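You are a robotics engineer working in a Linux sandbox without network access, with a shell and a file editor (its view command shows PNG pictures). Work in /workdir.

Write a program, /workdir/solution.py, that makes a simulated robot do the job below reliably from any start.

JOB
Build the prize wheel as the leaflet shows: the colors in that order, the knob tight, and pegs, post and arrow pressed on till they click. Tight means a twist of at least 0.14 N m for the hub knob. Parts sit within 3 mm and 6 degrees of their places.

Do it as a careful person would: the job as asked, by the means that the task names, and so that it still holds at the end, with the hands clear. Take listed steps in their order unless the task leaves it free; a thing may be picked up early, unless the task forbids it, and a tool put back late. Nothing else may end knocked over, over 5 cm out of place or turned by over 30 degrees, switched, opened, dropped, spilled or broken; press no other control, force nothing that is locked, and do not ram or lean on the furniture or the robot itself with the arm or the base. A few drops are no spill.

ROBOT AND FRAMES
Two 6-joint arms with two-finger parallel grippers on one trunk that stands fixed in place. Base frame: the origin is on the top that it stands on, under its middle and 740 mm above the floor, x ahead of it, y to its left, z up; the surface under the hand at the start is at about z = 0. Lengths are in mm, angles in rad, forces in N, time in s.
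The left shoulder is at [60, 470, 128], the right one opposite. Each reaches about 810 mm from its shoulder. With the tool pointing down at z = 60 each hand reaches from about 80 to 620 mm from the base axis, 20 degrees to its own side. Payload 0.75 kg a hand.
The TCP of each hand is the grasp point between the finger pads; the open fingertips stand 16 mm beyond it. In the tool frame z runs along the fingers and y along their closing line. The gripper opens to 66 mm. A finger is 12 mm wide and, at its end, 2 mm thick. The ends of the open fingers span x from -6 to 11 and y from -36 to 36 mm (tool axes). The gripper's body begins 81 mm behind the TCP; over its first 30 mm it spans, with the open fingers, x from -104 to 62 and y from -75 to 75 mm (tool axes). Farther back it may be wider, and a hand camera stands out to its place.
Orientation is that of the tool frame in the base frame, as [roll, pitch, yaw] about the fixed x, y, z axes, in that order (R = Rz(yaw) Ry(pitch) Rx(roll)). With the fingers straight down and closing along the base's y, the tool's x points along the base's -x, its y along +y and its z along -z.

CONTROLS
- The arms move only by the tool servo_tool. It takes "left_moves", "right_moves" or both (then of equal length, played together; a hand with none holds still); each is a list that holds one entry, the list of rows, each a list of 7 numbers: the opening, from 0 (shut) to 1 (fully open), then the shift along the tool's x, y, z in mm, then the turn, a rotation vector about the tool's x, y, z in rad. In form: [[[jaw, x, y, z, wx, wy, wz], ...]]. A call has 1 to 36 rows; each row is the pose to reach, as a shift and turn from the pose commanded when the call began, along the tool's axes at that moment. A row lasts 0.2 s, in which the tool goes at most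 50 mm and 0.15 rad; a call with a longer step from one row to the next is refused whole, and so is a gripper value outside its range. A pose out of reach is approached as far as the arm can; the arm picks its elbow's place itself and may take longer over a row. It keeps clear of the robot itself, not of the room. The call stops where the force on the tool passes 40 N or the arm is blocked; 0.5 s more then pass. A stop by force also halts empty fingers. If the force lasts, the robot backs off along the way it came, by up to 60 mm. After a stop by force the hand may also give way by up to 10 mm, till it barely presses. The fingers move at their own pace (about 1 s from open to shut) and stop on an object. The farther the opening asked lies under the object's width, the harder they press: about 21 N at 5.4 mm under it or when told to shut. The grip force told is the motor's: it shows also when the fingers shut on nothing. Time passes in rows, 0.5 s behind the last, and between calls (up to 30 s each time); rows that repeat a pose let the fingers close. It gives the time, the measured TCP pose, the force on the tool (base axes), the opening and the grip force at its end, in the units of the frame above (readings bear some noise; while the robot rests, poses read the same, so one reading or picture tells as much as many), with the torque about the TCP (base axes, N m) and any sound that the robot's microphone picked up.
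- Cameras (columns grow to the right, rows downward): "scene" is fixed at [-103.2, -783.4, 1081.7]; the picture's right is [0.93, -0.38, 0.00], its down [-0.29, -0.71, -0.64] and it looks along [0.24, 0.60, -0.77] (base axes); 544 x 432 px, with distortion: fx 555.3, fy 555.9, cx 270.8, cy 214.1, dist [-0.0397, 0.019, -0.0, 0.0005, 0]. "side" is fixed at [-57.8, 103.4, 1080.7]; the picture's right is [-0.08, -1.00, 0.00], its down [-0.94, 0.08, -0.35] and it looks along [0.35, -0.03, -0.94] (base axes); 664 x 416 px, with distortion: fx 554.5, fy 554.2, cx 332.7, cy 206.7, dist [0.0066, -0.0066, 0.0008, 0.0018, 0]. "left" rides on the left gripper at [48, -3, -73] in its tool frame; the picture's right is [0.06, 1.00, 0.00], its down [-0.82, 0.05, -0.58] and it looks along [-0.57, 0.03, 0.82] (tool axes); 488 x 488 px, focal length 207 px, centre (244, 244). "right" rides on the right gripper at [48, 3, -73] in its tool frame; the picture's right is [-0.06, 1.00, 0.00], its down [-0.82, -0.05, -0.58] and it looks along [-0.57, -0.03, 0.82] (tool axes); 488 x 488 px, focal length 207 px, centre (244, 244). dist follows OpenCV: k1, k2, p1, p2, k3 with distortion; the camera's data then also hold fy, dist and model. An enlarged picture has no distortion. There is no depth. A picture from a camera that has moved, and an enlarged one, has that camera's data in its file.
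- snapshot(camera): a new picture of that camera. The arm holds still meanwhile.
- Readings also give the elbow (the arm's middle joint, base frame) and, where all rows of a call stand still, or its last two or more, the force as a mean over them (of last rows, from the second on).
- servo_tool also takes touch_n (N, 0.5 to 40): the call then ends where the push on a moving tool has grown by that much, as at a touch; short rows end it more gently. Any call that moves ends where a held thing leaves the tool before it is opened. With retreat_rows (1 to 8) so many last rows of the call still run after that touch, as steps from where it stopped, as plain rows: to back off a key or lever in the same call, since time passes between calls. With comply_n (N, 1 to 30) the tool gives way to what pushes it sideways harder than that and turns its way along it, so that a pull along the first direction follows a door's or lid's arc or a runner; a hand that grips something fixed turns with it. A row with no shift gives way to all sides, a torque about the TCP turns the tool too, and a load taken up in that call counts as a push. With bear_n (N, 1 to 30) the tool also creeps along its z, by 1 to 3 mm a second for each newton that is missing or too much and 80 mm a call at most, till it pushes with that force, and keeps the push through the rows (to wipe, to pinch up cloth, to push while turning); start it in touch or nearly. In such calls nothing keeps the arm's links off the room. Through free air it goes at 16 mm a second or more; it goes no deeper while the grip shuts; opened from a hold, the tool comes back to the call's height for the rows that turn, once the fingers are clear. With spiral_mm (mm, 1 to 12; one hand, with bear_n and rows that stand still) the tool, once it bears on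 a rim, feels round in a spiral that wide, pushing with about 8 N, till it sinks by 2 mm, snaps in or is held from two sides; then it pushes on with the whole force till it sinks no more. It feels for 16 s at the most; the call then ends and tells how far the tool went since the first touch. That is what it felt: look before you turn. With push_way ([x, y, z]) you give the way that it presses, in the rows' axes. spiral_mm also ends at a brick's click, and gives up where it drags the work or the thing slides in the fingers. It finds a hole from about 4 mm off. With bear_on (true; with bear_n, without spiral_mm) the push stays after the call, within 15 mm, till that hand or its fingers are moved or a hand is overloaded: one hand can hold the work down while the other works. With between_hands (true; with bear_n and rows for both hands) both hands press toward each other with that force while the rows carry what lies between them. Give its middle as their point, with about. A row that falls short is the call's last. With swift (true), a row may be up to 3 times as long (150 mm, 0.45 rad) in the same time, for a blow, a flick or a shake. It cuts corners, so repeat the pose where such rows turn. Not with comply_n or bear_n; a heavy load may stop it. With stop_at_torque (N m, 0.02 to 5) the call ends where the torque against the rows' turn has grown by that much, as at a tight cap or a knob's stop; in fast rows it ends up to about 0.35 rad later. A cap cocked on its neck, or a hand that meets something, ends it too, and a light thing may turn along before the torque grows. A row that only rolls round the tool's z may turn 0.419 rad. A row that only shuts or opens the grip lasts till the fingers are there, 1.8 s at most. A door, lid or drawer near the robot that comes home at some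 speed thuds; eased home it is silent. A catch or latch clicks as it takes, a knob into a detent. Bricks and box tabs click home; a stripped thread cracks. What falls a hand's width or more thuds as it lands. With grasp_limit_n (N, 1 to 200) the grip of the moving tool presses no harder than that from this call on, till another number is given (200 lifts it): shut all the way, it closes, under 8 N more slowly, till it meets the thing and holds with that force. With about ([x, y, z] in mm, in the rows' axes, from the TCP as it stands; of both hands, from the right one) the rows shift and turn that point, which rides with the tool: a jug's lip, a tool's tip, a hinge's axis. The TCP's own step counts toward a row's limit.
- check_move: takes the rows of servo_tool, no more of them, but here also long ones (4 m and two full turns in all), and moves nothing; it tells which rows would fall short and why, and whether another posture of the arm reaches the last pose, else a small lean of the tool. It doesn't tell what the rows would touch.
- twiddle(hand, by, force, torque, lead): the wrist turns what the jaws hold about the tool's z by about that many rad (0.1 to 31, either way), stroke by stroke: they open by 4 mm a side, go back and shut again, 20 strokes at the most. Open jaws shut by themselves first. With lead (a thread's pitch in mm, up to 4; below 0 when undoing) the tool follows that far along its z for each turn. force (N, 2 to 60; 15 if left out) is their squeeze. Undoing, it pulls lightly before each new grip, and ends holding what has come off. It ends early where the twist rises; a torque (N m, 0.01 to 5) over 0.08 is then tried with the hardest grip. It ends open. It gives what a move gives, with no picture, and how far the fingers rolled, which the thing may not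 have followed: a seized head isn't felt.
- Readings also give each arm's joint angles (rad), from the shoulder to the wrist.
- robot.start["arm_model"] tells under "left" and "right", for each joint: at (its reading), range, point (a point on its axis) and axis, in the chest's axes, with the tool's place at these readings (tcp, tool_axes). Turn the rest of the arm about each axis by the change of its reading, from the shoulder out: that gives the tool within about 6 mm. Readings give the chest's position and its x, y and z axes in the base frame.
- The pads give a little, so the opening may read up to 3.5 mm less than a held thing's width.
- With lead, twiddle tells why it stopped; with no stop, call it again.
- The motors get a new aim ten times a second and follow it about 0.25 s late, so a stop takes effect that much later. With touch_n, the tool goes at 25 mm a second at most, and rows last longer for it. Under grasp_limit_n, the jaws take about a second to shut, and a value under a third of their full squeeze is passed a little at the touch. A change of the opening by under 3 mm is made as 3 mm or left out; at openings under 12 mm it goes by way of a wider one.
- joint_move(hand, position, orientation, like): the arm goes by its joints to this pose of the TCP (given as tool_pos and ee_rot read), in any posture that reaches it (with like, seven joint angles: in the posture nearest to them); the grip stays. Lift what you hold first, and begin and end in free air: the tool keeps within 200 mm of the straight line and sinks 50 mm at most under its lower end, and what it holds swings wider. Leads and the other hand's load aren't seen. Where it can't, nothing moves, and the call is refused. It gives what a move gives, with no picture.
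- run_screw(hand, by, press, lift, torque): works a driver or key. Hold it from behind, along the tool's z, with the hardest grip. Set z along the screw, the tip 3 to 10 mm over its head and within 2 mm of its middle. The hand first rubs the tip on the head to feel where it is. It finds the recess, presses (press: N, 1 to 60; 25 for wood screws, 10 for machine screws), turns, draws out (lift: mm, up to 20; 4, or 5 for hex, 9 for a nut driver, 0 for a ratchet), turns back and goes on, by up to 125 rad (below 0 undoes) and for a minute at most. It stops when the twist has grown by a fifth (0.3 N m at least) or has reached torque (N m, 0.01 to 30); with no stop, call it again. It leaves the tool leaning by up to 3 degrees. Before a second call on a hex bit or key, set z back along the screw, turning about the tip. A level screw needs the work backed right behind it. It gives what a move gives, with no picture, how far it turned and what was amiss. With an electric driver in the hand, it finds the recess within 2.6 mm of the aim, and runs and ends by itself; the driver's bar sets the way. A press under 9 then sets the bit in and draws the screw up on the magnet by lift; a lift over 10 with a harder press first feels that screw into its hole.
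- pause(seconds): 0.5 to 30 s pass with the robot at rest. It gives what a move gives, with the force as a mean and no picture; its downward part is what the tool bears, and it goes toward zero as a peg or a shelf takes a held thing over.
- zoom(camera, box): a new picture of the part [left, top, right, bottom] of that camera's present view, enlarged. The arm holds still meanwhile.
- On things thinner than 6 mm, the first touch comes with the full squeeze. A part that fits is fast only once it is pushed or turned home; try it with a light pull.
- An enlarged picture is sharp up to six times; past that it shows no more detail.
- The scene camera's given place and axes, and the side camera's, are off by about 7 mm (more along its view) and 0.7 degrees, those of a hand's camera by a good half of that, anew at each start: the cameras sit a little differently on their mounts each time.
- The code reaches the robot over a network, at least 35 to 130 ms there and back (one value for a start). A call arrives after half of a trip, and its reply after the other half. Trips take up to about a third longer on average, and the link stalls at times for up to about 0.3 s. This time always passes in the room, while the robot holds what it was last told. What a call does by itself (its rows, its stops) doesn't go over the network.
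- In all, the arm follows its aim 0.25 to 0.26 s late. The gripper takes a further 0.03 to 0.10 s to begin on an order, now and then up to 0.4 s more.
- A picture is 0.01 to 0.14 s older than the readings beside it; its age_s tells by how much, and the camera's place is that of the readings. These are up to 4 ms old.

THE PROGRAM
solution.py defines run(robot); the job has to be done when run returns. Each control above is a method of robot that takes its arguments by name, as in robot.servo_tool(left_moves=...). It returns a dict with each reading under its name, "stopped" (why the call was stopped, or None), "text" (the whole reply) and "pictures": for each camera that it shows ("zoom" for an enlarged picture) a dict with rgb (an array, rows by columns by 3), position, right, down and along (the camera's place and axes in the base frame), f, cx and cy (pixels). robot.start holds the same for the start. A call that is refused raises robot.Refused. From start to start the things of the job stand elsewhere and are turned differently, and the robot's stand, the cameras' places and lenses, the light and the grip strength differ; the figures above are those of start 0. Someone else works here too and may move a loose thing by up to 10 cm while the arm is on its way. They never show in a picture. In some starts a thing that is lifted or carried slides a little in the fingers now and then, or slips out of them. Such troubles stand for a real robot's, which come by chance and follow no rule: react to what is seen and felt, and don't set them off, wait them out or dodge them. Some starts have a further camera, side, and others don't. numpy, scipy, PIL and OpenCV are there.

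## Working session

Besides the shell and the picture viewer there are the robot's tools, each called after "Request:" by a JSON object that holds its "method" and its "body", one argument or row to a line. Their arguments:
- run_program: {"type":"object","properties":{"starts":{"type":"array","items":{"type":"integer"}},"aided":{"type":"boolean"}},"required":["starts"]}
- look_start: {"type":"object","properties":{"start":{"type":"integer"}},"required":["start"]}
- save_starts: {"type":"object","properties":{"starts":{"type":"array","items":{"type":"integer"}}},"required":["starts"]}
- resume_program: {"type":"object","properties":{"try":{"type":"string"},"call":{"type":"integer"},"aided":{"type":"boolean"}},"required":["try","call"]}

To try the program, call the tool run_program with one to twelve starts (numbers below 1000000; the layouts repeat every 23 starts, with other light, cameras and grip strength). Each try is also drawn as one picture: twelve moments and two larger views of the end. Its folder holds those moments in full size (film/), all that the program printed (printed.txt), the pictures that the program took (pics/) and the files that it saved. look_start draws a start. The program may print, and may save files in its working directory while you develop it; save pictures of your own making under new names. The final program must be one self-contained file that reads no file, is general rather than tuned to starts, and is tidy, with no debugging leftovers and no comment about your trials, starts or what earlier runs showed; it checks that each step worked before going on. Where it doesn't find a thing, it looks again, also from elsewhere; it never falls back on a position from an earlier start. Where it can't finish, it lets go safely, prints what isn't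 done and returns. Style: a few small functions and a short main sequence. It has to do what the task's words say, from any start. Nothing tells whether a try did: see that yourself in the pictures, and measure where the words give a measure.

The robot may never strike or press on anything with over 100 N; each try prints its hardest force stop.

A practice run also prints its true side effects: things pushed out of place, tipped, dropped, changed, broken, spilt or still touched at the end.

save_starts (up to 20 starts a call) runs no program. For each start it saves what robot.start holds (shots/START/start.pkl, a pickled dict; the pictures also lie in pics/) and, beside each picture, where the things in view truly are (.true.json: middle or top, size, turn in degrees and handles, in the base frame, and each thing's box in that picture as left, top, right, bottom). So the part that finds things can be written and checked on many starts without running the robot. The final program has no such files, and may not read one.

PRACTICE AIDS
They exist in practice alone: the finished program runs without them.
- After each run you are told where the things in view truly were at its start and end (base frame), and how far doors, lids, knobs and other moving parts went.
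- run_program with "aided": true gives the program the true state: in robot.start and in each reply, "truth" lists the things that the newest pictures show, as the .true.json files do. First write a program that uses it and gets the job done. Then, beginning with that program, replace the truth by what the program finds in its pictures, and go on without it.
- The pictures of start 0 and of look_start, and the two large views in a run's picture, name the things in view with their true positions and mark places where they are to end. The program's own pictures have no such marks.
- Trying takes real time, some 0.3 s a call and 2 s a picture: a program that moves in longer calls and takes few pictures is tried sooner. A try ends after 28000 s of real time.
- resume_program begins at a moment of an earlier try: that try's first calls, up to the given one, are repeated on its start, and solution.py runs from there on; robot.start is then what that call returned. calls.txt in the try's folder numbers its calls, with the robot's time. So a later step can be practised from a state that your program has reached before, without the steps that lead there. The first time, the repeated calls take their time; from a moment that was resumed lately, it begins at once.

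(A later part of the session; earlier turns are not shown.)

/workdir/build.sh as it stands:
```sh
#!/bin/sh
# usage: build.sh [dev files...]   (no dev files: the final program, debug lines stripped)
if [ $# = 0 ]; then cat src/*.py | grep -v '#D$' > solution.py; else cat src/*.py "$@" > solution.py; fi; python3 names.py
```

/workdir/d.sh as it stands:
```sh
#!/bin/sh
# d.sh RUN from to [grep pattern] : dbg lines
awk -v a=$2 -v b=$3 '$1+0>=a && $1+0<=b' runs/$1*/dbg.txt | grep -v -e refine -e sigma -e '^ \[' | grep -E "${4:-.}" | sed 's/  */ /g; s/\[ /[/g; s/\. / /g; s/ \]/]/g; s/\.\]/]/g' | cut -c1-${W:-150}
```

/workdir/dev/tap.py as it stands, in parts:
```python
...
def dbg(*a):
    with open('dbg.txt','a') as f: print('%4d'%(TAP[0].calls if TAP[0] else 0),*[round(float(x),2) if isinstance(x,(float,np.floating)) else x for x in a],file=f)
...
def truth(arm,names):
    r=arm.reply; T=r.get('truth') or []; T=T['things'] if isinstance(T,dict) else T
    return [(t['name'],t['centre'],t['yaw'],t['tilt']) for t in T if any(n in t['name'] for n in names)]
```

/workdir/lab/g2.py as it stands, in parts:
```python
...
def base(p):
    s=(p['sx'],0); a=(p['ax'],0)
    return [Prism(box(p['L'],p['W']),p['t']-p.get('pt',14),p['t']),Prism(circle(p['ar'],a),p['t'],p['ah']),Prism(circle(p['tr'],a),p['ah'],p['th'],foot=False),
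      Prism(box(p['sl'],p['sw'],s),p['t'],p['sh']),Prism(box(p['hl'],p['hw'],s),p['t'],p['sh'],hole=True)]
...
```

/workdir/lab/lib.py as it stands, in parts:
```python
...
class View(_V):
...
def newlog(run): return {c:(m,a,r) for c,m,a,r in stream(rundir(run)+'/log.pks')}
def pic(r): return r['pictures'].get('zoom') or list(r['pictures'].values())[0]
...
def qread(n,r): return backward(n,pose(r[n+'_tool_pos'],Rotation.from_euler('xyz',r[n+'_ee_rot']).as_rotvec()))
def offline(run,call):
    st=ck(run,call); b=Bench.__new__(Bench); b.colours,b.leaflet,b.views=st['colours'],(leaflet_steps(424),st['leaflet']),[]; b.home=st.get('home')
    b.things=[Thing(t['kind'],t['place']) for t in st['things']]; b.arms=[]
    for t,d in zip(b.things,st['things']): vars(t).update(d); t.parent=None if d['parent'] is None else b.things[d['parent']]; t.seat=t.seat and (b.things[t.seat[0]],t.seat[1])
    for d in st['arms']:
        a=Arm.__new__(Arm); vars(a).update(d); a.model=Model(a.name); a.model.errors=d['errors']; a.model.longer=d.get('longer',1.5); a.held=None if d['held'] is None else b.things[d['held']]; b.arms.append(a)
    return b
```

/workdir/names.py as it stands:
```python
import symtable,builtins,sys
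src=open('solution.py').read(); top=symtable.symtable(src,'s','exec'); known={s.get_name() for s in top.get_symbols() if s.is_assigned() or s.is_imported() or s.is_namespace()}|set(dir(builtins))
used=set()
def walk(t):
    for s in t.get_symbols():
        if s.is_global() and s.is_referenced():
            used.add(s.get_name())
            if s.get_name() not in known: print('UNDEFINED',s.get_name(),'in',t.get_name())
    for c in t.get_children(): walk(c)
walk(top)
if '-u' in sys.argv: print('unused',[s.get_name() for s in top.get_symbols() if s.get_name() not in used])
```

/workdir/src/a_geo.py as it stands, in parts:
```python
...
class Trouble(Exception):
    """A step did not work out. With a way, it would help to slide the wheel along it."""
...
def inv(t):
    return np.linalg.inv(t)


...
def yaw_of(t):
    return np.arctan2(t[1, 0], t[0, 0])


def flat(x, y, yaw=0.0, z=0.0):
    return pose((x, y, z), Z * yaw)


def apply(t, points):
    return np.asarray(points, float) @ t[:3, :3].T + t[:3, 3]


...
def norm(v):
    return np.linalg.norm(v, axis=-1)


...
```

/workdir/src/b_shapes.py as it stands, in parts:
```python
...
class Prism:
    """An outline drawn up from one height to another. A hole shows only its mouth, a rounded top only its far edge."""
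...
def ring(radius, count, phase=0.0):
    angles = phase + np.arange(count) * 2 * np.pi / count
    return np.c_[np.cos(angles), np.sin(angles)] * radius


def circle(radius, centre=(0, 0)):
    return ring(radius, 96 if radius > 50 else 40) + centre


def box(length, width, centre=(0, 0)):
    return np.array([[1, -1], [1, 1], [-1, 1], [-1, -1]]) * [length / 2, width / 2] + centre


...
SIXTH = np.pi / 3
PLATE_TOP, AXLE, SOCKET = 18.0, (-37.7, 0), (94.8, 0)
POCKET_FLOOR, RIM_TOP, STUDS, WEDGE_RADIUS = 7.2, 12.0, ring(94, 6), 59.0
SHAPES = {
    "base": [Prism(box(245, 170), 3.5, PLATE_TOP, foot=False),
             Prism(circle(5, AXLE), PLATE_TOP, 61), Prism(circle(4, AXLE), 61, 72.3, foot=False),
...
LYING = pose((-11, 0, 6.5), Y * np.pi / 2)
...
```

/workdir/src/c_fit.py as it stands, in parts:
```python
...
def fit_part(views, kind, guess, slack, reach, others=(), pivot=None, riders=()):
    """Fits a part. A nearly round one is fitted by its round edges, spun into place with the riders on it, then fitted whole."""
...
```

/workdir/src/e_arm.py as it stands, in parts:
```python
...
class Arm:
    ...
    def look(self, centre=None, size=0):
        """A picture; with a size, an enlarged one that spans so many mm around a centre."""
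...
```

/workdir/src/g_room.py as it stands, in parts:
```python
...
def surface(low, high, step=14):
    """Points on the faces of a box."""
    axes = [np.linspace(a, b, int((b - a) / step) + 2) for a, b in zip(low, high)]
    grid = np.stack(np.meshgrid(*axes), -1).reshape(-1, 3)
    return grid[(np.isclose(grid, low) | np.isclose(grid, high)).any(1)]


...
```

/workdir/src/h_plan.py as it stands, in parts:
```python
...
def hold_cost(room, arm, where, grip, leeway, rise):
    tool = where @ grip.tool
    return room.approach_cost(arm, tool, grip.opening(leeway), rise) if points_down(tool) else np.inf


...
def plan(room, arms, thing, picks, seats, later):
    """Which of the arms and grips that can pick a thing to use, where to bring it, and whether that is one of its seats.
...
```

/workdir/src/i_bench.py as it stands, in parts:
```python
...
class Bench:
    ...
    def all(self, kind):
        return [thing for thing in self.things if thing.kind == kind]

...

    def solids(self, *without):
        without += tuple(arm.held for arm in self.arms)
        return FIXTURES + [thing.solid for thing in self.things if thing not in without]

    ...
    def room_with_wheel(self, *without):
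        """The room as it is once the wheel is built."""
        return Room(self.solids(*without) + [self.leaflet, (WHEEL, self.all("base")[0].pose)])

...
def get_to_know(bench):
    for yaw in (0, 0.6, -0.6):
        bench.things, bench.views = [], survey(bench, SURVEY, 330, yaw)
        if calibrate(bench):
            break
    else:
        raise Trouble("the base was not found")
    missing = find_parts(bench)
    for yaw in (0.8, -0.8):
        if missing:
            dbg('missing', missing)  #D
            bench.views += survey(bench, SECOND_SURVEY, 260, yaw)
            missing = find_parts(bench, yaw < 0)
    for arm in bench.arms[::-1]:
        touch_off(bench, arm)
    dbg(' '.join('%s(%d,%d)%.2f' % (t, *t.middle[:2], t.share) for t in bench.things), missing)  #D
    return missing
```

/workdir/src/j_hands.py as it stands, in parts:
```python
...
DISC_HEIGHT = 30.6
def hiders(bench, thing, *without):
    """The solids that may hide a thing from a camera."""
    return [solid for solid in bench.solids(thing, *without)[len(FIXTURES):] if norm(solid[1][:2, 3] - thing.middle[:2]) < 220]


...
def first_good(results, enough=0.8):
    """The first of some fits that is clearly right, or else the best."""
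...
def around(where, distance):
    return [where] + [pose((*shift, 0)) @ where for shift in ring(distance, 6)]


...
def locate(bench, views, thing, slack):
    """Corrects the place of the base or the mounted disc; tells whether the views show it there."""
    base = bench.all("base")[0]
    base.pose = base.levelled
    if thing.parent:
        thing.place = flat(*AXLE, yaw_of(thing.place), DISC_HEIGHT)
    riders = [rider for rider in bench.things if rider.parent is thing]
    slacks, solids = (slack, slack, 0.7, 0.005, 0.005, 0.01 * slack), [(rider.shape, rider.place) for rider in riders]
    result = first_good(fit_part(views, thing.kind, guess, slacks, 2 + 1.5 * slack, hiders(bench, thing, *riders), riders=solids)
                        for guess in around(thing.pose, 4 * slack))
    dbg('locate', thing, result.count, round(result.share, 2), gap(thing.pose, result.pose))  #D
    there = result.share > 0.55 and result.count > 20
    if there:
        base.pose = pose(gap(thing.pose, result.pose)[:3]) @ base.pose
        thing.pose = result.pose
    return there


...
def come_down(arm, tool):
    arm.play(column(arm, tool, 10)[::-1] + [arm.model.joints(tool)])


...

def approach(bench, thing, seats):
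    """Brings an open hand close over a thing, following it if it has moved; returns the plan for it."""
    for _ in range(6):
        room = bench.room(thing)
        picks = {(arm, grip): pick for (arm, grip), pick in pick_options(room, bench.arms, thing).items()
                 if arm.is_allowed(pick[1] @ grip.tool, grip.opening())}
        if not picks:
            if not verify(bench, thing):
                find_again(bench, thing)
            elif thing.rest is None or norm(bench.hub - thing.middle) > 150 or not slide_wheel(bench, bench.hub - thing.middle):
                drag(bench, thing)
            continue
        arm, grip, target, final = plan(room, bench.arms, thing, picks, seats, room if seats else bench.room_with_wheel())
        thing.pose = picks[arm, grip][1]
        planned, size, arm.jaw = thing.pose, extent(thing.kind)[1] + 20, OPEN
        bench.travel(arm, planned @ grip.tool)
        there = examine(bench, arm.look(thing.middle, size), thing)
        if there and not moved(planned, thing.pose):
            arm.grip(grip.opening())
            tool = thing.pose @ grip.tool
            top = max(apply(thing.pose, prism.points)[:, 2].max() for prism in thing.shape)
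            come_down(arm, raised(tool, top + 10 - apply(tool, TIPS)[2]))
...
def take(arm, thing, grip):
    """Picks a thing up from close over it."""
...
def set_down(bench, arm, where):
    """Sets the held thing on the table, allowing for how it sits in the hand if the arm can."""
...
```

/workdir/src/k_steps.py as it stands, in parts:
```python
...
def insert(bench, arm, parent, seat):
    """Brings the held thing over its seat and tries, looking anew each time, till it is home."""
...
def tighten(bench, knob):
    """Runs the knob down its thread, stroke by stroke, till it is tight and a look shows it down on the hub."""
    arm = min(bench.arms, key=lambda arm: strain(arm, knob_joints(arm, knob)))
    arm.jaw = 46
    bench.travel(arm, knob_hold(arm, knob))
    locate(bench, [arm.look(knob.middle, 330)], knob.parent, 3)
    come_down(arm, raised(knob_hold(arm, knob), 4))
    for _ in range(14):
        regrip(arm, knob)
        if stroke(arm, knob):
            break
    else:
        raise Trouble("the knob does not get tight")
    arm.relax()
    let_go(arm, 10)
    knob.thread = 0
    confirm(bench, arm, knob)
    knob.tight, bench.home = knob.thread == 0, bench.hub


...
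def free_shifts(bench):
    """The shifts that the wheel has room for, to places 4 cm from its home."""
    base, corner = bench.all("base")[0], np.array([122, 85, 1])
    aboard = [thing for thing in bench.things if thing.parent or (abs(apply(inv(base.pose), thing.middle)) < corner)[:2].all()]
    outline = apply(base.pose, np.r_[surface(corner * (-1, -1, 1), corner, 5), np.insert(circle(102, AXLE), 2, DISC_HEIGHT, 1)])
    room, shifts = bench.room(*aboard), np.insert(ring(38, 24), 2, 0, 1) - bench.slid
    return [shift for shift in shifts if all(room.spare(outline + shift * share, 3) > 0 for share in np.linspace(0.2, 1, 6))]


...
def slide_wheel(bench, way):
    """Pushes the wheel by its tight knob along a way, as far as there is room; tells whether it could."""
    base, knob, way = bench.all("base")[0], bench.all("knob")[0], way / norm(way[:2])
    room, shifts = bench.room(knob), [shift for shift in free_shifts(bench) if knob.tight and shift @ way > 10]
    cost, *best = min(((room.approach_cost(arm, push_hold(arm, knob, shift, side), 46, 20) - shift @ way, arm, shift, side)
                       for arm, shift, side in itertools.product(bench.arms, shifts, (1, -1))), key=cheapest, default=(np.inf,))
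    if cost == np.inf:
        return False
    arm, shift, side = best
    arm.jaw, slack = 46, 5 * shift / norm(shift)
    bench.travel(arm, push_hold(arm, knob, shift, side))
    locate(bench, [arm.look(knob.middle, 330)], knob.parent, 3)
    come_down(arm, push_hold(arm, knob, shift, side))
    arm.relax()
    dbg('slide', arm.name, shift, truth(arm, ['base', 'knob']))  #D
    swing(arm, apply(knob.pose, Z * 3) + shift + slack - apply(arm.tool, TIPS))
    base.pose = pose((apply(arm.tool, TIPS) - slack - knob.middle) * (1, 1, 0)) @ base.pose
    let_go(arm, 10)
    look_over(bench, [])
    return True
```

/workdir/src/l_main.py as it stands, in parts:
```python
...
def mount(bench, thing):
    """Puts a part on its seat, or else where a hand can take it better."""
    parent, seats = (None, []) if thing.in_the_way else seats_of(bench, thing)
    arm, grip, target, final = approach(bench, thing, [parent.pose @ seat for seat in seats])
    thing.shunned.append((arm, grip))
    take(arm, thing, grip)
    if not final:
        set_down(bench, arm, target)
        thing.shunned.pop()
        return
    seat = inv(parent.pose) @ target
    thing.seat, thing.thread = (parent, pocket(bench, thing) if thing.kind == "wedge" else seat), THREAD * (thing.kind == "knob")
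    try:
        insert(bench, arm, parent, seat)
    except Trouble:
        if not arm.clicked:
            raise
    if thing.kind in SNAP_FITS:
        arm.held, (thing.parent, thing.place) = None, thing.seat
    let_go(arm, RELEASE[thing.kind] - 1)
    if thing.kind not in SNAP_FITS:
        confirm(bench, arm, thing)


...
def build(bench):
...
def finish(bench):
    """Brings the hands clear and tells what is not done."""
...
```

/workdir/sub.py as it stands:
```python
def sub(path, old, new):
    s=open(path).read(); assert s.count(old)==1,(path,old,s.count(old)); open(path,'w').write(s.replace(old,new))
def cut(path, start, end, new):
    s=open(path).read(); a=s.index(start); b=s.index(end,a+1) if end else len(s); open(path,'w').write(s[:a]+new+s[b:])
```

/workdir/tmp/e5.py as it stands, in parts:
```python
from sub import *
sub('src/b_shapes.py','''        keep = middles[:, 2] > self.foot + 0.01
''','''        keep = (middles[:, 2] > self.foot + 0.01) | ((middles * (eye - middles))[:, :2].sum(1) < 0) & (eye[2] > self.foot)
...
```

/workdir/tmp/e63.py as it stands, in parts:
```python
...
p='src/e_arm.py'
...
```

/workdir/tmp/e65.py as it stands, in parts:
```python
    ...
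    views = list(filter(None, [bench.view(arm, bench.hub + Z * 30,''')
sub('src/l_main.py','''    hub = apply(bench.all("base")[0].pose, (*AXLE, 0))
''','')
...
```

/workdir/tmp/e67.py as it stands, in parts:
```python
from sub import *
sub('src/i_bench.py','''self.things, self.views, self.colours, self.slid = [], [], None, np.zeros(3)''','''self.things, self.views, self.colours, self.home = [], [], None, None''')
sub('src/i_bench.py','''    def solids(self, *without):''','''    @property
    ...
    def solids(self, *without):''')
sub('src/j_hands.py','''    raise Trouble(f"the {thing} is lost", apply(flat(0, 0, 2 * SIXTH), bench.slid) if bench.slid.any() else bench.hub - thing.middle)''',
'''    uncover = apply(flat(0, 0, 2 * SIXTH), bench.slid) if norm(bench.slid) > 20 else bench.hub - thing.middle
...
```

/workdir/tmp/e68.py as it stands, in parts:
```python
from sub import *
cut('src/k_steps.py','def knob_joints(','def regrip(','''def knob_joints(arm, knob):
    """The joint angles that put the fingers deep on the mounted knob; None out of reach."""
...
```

```bash
cd /workdir && cat > tmp/e69.py <<'EOF'
from sub import *
sub('src/j_hands.py','''    result = first_good(fit_part(views, thing.kind, guess, slacks, 2 + 1.5 * slack, hiders(bench, thing, *riders), riders=solids)
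                        for guess in around(thing.pose, 4 * slack))
''','''    swung = [base.pose @ flat(*AXLE, 0.02 * slack * k) @ inv(flat(*AXLE)) for k in (1, -1, 2, -2, 3, -3) if thing is base]
    result = first_good(fit_part(views, thing.kind, guess, slacks, 2 + 1.5 * slack, hiders(bench, thing, *riders), riders=solids)
                        for guess in around(thing.pose, 4 * slack) + swung)
''')
EOF
PYTHONPATH=. python3 tmp/e69.py; cd lab; cat > s8.py <<'EOF'
from lib import *
import time,copy
log=newlog('050_start19')
for c0,c1,hub,yaw,yaw0 in ((917,931,(359,-57),177,-178),(1011,1026,(374,1),-170,179),(1037,1051,(360,-62),180,-170),(1061,1076,(407,-11),-173,180)):
    b=offline('046_start19',908); base,disc=b.all('base')[0],b.all('disc')[0]; arm=b.arms[1]; views=[]
    for c in range(c0,c1+1):
        m,a,r=log[c]
        if m=='zoom': views.append(View(pic(r),arm))
        else: arm.q=qread('right',r); arm.width=r['right_gripper_width']
    base.pose=flat(hub[0]+3,hub[1]-3,np.radians(yaw0))@inv(flat(*AXLE)); t=time.time()
    print(len(views),locate(b,views,disc,3),locate(b,views,base,3),locate(b,views,disc,1),np.degrees(yaw_of(base.pose)),yaw,b.hub,time.time()-t)
EOF
python3 s8.py
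```

```text
    locate disc 1821 0.86 [-1.216  0.868  0.66   0.001  0.001 -0.083]
    locate base 548 0.94 [-0.144  3.302 -0.29   0.    -0.002 -0.091]
    locate disc 1819 0.86 [0.182 0.126 0.655 0.001 0.001 0.091]
6 True True True 176.7839387612675 177 [360.785 -59.135   0.655] 13.442911624908447
    locate disc 0 0.0 [ 0.     0.     0.     0.     0.    -0.524]
    locate base 0 0.0 [0. 0. 0. 0. 0. 0.]
    locate disc 0 0.0 [ 0.     0.     0.     0.     0.    -0.524]
6 False False False 179.0 -170 [377.  -2.   0.] 1.0897858142852783
    locate disc 1771 0.84 [-1.463  1.489  0.375  0.001  0.003 -0.098]
    locate base 560 0.96 [-0.491  6.651 -0.305  0.001  0.    -0.182]
    locate disc 1797 0.84 [-0.09   0.205  0.39   0.001  0.003  0.183]
6 True True True 179.575906763432 180 [361.529 -63.481   0.39 ] 13.002092599868774
    locate disc 1683 0.79 [-0.784  1.093  0.841  0.002 -0.001  0.19 ]
    locate base 461 0.94 [-0.1   -4.535  0.039 -0.001 -0.001  0.124]
    locate disc 1699 0.79 [ 0.385 -0.147  0.849  0.003 -0.001 -0.124]
6 True True True -172.89525572226162 -173 [409.212 -12.925   0.849] 39.59698843955994
```

```bash
cd /workdir && cat > tmp/e70.py <<'EOF'
from sub import *
sub('src/b_shapes.py','''PLATE_TOP, AXLE, SOCKET = 18.0, (-37.7, 0), (94.8, 0)''','''PLATE_CORNER, PLATE_TOP, AXLE, SOCKET = np.array([122.5, 85, 1]), 18.0, (-37.7, 0), (94.8, 0)''')
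sub('src/b_shapes.py','''Prism(box(245, 170), 3.5''','''Prism(box(*2 * PLATE_CORNER[:2]), 3.5''')
sub('src/i_bench.py','''    def solids(self, *without):''','''    def to_plate(self, thing):
        """The level step from a thing to the nearest point of the base's plate."""
        plate = self.all("base")[0].pose
        return (apply(plate, np.clip(apply(inv(plate), thing.middle), -PLATE_CORNER, PLATE_CORNER)) - thing.middle) * (1, 1, 0)

    def solids(self, *without):''')
sub('src/i_bench.py','''    for arm in bench.arms[::-1]:
        touch_off''','''    if "disc" in missing:
        raise Trouble("the disc was not found")
    for arm in bench.arms[::-1]:
        touch_off''')
sub('src/i_bench.py','''missing)  #D
    return missing
''','''missing)  #D
''')
sub('src/j_hands.py','def approach(bench, thing, seats):','def approach(bench, thing, parent, seats):')
sub('src/j_hands.py','''            elif thing.rest is None or norm(bench.hub - thing.middle) > 150 or not slide_wheel(bench, bench.hub - thing.middle):
''','''            elif not (2 < norm(bench.to_plate(thing)) < 45 and slide_wheel(bench, bench.to_plate(thing))):
''')
sub('src/j_hands.py','''        arm, grip, target, final = plan(room, bench.arms, thing, picks, seats, room if seats else bench.room_with_wheel())
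''','''        targets = [parent.pose @ seat for seat in seats]
        arm, grip, target, final = plan(room, bench.arms, thing, picks, targets, room if seats else bench.room_with_wheel())
''')
sub('src/l_main.py','approach(bench, thing, [parent.pose @ seat for seat in seats])','approach(bench, thing, parent, seats)')
cut('src/k_steps.py','''    base, corner = bench.all("base")[0]''','''    return [shift for shift in shifts if all(''','''    room = bench.room(*(thing for thing in bench.things if thing.parent or norm(bench.to_plate(thing)) < 2))
    outline = np.r_[surface(PLATE_CORNER * (-1, -1, 1), PLATE_CORNER, 5), np.insert(circle(102, AXLE), 2, DISC_HEIGHT, 1)]
    outline, shifts = apply(bench.all("base")[0].pose, outline), np.insert(ring(38, 24), 2, 0, 1) - bench.slid
''')
sub('src/k_steps.py','''    base, knob, way = bench.all("base")[0], bench.all("knob")[0], way / norm(way[:2])
    room, shifts = bench.room(knob), [shift for shift in free_shifts(bench) if knob.tight and shift @ way > 10]
''','''    if not any(knob.tight for knob in bench.all("knob")):
        return False
    base, knob, way = bench.all("base")[0], bench.all("knob")[0], way / norm(way[:2])
    room, shifts = bench.room(knob), [shift for shift in free_shifts(bench) if shift @ way > 10]
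''')
sub('src/k_steps.py','''    locate(bench, [arm.look(knob.middle, 330)], knob.parent, 3)
    come_down(arm, push_hold''','''    if not locate(bench, [arm.look(knob.middle, 330)], knob.parent, 3):
        raise Trouble("the wheel is not where it was")
    come_down(arm, push_hold''')
EOF
PYTHONPATH=. python3 tmp/e70.py
cat > dev/slides.py <<'EOF'
def go(bench):
    try:
        peg=next(p for p in bench.all('peg') if not p.parent); base=bench.all('base')[0]
        _plan=plan
        def myplan(room,arms,thing,picks,seats,later):
            best=(np.inf,)
            for (arm,grip),(c,_) in picks.items():
                for yaw in (0,np.pi):
                    where=flat(262,-144,yaw+0.03)@LYING
                    best=min(best,(c+hold_cost(room,arm,where,grip,7,25),arm,grip,where,False),key=cheapest)
            dbg('myplan',best[0]); return best[1:]
        globals()['plan']=myplan
        arm,grip,target,final=approach(bench,peg,None,[]); take(arm,peg,grip); set_down(bench,arm,target)
        globals()['plan']=_plan
        bench.things.remove(peg); dbg('STAGE',slide_wheel(bench,-Y),truth(bench.arms[1],['peg','base'])); bench.things.append(peg); bench.home=bench.hub
        build(bench)
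    except Trouble as trouble: print("not finished:", trouble)
    finish(bench)
EOF
./resume.sh 046_start19 908 dev/slides.py
```

```text
046_start19
```

Request:
{"method": "resume_program", "body": {
  "try": "046_start19",
  "call": 908,
  "aided": true
}}

```text
start 19: the program ran to its end; ended at 2200 s after 271 calls; force stops 0; side effects: none; picture: runs/051_start19/film.png
truly, at the start (base frame, mm): wheel base middle [344.0, -30.0, 37.0], turned -178.0 degrees; thrust bearing middle [341.0, 486.0, 6.0], turned -79.0 degrees; prize wheel disc middle [352.0, 277.0, 15.0], turned -84.0 degrees; red wedge middle [167.0, -348.0, 7.0], turned -150.0 degrees; blue wedge middle [357.0, -184.0, 7.0], turned -163.0 degrees; yellow wedge middle [95.0, -112.0, 7.0], turned -115.0 degrees; purple wedge middle [507.0, -201.0, 7.0], turned 49.0 degrees; orange wedge middle [5.0, -108.0, 7.0], turned -84.0 degrees; green wedge middle [215.0, -220.0, 7.0], turned -108.0 degrees; wheel peg middle [9.0, 316.0, 7.0], turned 48.0 degrees; wheel peg middle [181.0, 153.0, 7.0], turned 83.0 degrees; wheel peg middle [418.0, 97.0, 7.0], turned 53.0 degrees; wheel peg middle [177.0, -28.0, 7.0], turned 102.0 degrees; wheel peg middle [219.0, 102.0, 7.0], turned -2.0 degrees; wheel peg middle [-36.0, -242.0, 7.0], turned -130.0 degrees; hub knob middle [159.0, 204.0, 11.0], turned 31.0 degrees
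truly, at the end (base frame, mm): wheel base middle [341.0, -28.0, 37.0], turned -176.0 degrees; prize wheel disc middle [378.0, -25.0, 45.0], turned -60.0 degrees; red wedge middle [378.0, 34.0, 44.0], turned -180.0 degrees; blue wedge middle [326.0, 5.0, 44.0], turned -120.0 degrees; yellow wedge middle [326.0, -56.0, 44.0], turned -60.0 degrees; purple wedge middle [378.0, -85.0, 44.0], turned 0.0 degrees; orange wedge middle [430.0, -55.0, 44.0], turned 61.0 degrees; green wedge middle [429.0, 5.0, 44.0], turned 120.0 degrees; wheel peg middle [424.0, 57.0, 53.0], turned 104.0 degrees; wheel peg middle [284.0, -25.0, 53.0], turned 179.0 degrees; wheel peg middle [330.0, 56.0, 53.0], turned 99.0 degrees; wheel peg middle [425.0, -106.0, 53.0], turned -62.0 degrees; wheel peg middle [331.0, -107.0, 53.0], turned -110.0 degrees; wheel peg middle [472.0, -24.0, 53.0], turned -105.0 degrees; hub knob middle [378.0, -25.0, 72.0], turned 14.0 degrees; pointer post middle [247.0, -35.0, 49.0], turned -176.0 degrees
```

```bash
cd /workdir; W=330 ./d.sh 051_start19 908 1500 | sed "s/wheel base/b/; s/hub knob/k/" | grep -v "push\|hover\|sink" | uniq | head -90
```

```text
 948 myplan 0.44
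 951 examine peg 145 1.0 [0.19 -0.03 0.09 0 -0 0]
 954 examine peg 163 0.99 [0.36 -0.4 0.86 -0 0 0]
 957 grip 11.7 33.7
 959 hold peg 114 0.99 [0.08 -0.3 -0.15 -0 -0 0.01] 11.7 
 962 hold peg 116 1.0 [0.14 -0.28 -0.26 -0 0 0.01] 11.7 
 968 locate disc 215 0.94 [0.34 2.03 0.48 0 -0 -0]
 970 slide right [-0 -38 0] [('b', [344.0, -30.0, 37.0], -178.0, 0), ('k', [382.0, -29.0, 72.0], 11.0, 0)]
 971 swing [9.07 -15.52 -2.53] [3.7, 14.8, -1.5] [('b', [339.0, -48.0, 37.0], 179.0, 0), ('k', [377.0, -49.0, 72.0], 9.0, 0)]
 972 swing [8.46 -3.02 -4.44] [-6.7, 6.9, -4.4] [('b', [340.0, -59.0, 37.0], 176.0, 0), ('k', [377.0, -61.0, 72.0], 6.0, 0)]
 973 swing [7.22 -2.64 -4.46] [-18.8, -1.9, -6.4] [('b', [340.0, -59.0, 37.0], 176.0, 0), ('k', [377.0, -62.0, 72.0], 6.0, 0)]
 974 swing [3.08 -1.99 -3.87] [-7.0, 13.1, -0.9] [('b', [340.0, -60.0, 37.0], 176.0, 0), ('k', [378.0, -62.0, 72.0], 6.0, 0)]
 989 locate disc 1841 0.83 [-1.52 2.08 0.64 -0 0 -0.1]
 989 locate base 508 0.93 [0.08 3.39 -0.74 0 0.01 -0.1]
 989 locate disc 1821 0.82 [0.04 0.34 0.51 0 0 0.1]
 989 STAGE True [('b', [340.0, -60.0, 37.0], 176.0, 0), ('wheel peg', [431.0, 15.0, 53.0], 99.0, 1), ('wheel peg', [284.0, -55.0, 53.0], 174.0, 0), ('wheel peg', [337.0, 23.0, 53.0], 95.0, 2), ('wheel peg', [419.0, -147.0, 53.0], -66.0, 1), ('wheel peg', [325.0, -140.0, 53.0], -114.0, 1), ('wheel peg', [261.0, -145.0, 6
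 992 examine peg 83 0.89 [-0.73 2.08 -0.01 0 -0 -0.11]
 994 found again? peg [261.23 -143.15] [436.38 -151.37 28.61] 1.0
 996 examine peg 22 0.96 [-1.05 9.04 0.28 -0.04 0.03 0.01]
 996 found again? peg [261.23 -143.15] [321.63 -96.25 61.21] 0.97
 998 examine peg 38 0.68 [2.85 7.21 -0.42 0.01 0.08 0.2]
 998 found again? peg [261.23 -143.15] [260.07 -150.42 47.17] 0.88
1000 examine peg 84 0.76 [-21.4 1.11 -0.87 0.07 0.18 3.12]
1000 found again? peg [261.23 -143.15] [335.41 -79.79 58.61] 0.88
1002 examine peg 36 0.4 [2.76 3.84 0.29 -0.12 -0.05 -0]
1002 found again? peg [261.23 -143.15] [260.8 -149.49 6.47] 0.79
1004 examine peg 136 1.0 [0.5 2.26 0.07 -0 -0 -0.05]
1006 examine peg 135 1.0 [-0.35 -0.2 -0.04 0 0 0]
1008 locate disc 221 0.95 [-0.78 0.17 0.49 -0 -0 -0]
1010 slide right [0 38 0] [('b', [340.0, -60.0, 37.0], 176.0, 0), ('k', [378.0, -62.0, 72.0], 6.0, 0)]
1011 swing [-9.69 14.17 2.27] [14.3, 5.2, 9.5] [('b', [343.0, -42.0, 37.0], -178.0, 0), ('k', [380.0, -41.0, 72.0], 12.0, 0)]
1012 swing [-9.83 9.9 1.51] [-1.6, -23.0, -2.1] [('b', [343.0, -38.0, 37.0], -177.0, 0), ('k', [380.0, -37.0, 72.0], 12.0, 0)]
1013 swing [-5.74 1.29 0.48] [6.2, -16.0, 0.1] [('b', [342.0, -31.0, 37.0], -176.0, 0), ('k', [379.0, -28.0, 72.0], 14.0, 0)]
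1014 swing [-0.91 -1.93 0.47] [11.6, -6.9, 0.3] [('b', [341.0, -28.0, 37.0], -176.0, 0), ('k', [378.0, -25.0, 72.0], 14.0, 0)]
1030 locate disc 1862 0.87 [0.3 -2.72 0.73 -0 -0 0.15]
1030 locate base 339 0.65 [0.56 -7.52 0.27 -0.01 -0 0.17]
1030 locate disc 1858 0.88 [-0.53 1.1 0.73 0 -0 -0.17]
1030 plan peg right 20 12.2 ('RELAY', array([320.47, -260.5]))
1032 examine peg 145 0.99 [0.07 0.3 -0.25 -0 0 -0]
1035 examine peg 163 0.99 [-0.41 -0.35 0.47 0 0 -0]
1038 grip 11.5 32.8
1040 hold peg 110 1.0 [0.22 0.08 0.27 0 -0 0.01] 11.5 
1042 hold peg 110 1.0 [0.19 0.08 0.29 0 -0 0.01] 11.5 
1046 CHECKPOINT peg cpu 48
1046 plan peg right 0 8.0 
1048 examine peg 94 1.0 [0.67 0.55 -0.24 0 -0 0]
1051 examine peg 109 1.0 [-0.37 -0.23 0.23 0 -0 0.01]
1059 grip 11.5 33.1
1061 hold peg 73 1.0 [0.29 0.3 -0.13 -0 -0.01 0.01] 11.5 
1063 hold peg 73 1.0 [0.29 0.34 -0.06 -0 -0.01 0.01] 11.5 
1064 locate disc 101 0.88 [-0.2 -0.5 0.45 -0 0 -0]
1066 hold peg 73 1.0 [0.3 0.34 -0.08 -0 -0.01 0.01] 11.5 
1067 locate disc 253 0.87 [-0.41 0.46 0.16 0 0 -0.01]
1075 TEXT servo_tool heard: snap
1078 CHECKPOINT peg cpu 51
1078 plan post left 14 0.2 
1081 examine post 174 0.82 [1.21 -0.08 -0.51 0 0 0.15]
1084 examine post 185 0.89 [-0.85 -0.2 0.19 0 0 -0.05]
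1089 grip 12.8 32.5
1091 hold post 112 0.89 [0.18 -0.16 0.2 0.01 0.01 -0.02] 12.8 
1093 hold post 121 0.96 [0 -0.14 0.27 0 -0.01 -0.01] 12.8 
1094 locate base 85 0.96 [0.74 1.73 0.09 0 -0 -0.02]
1096 hold post 120 0.96 [0.09 -0.17 0.59 0 0 -0.01] 12.8 
1097 locate base 208 0.95 [0.13 0.29 0.18 -0 -0 0]
1109 TEXT servo_tool heard: snap
1112 CHECKPOINT post cpu 53
1129 plan arrow left 6 2.9 
1131 examine arrow 223 0.84 [0.74 0.54 0.13 0 -0 -0]
1134 examine arrow 267 0.89 [-0.46 -0.34 -0.17 0 -0 -0]
1139 grip 15.5 33.3
1141 hold arrow 192 0.88 [-0.03 -0.05 0.3 -0 -0 0] 15.5 
1144 hold arrow 207 0.94 [0.08 -0.07 0.04 -0 -0.01 0] 15.5 
1145 locate base 129 0.88 [0.29 0.3 -0.42 -0 -0 0]
1147 hold arrow 191 0.87 [0.32 -0.11 0.22 -0 -0 -0] 15.5 
1148 locate base 208 0.67 [0.03 -0.08 -0.59 -0 0 -0]
1159 TEXT servo_tool the left tool went since the first touch: [-0.4, 0.4, -6.0] / stopped in row 2 (left hand): it sank and bears again, or is held from two sides; the commanded pose is now the measured one
1161 TEXT servo_tool heard: snap
1164 CHECKPOINT arrow cpu 61
1178 locate disc 1524 0.82 [-1.03 -0.94 0.77 0 0 -0.03]
1178 locate base 357 0.85 [0.63 0.08 -0.04 0 0 -0]
1178 locate disc 1535 0.82 [-0.63 -0.08 0.77 0 0 0]
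1178 seat green wedge 323 0.86 [0.06 -0.04 -0.48 -0.01 0.01 -0] True
1178 seat yellow wedge 339 0.85 [1.19 0.38 -0.82 -0 0.02 -0.01] True
1178 seat purple wedge 356 0.84 [0.96 -0.53 0.12 0.02 0.03 -0.01] True
1178 seat orange wedge 306 0.8 [1.19 -0.34 -1.12 0.01 0.01 0.01] True
1178 seat blue wedge 277 0.7 [0.47 0.06 -0.57 -0.01 0.01 -0] True
1178 seat red wedge 326 0.86 [-0.3 0.16 -0.34 -0 0.03 -0] True
```

```bash
cd /workdir && cat > tmp/e71.py <<'EOF'
from sub import *
sub('src/j_hands.py','''    swung = [base.pose @ flat(*AXLE, 0.02 * slack * k) @ inv(flat(*AXLE)) for k in (1, -1, 2, -2, 3, -3) if thing is base]
''','''    turns = sorted(np.linspace(-0.2, 0.2, 10), key=abs) if thing is base and slack > 1 else ()
    swung = [base.pose @ flat(*AXLE, turn) @ inv(flat(*AXLE)) for turn in turns]
''')
EOF
PYTHONPATH=. python3 tmp/e71.py; ./build.sh && python3 names.py -u; ./build.sh dev/tap.py; cp -r src bak/src_052
```

```text
unused ['run', '_']
```

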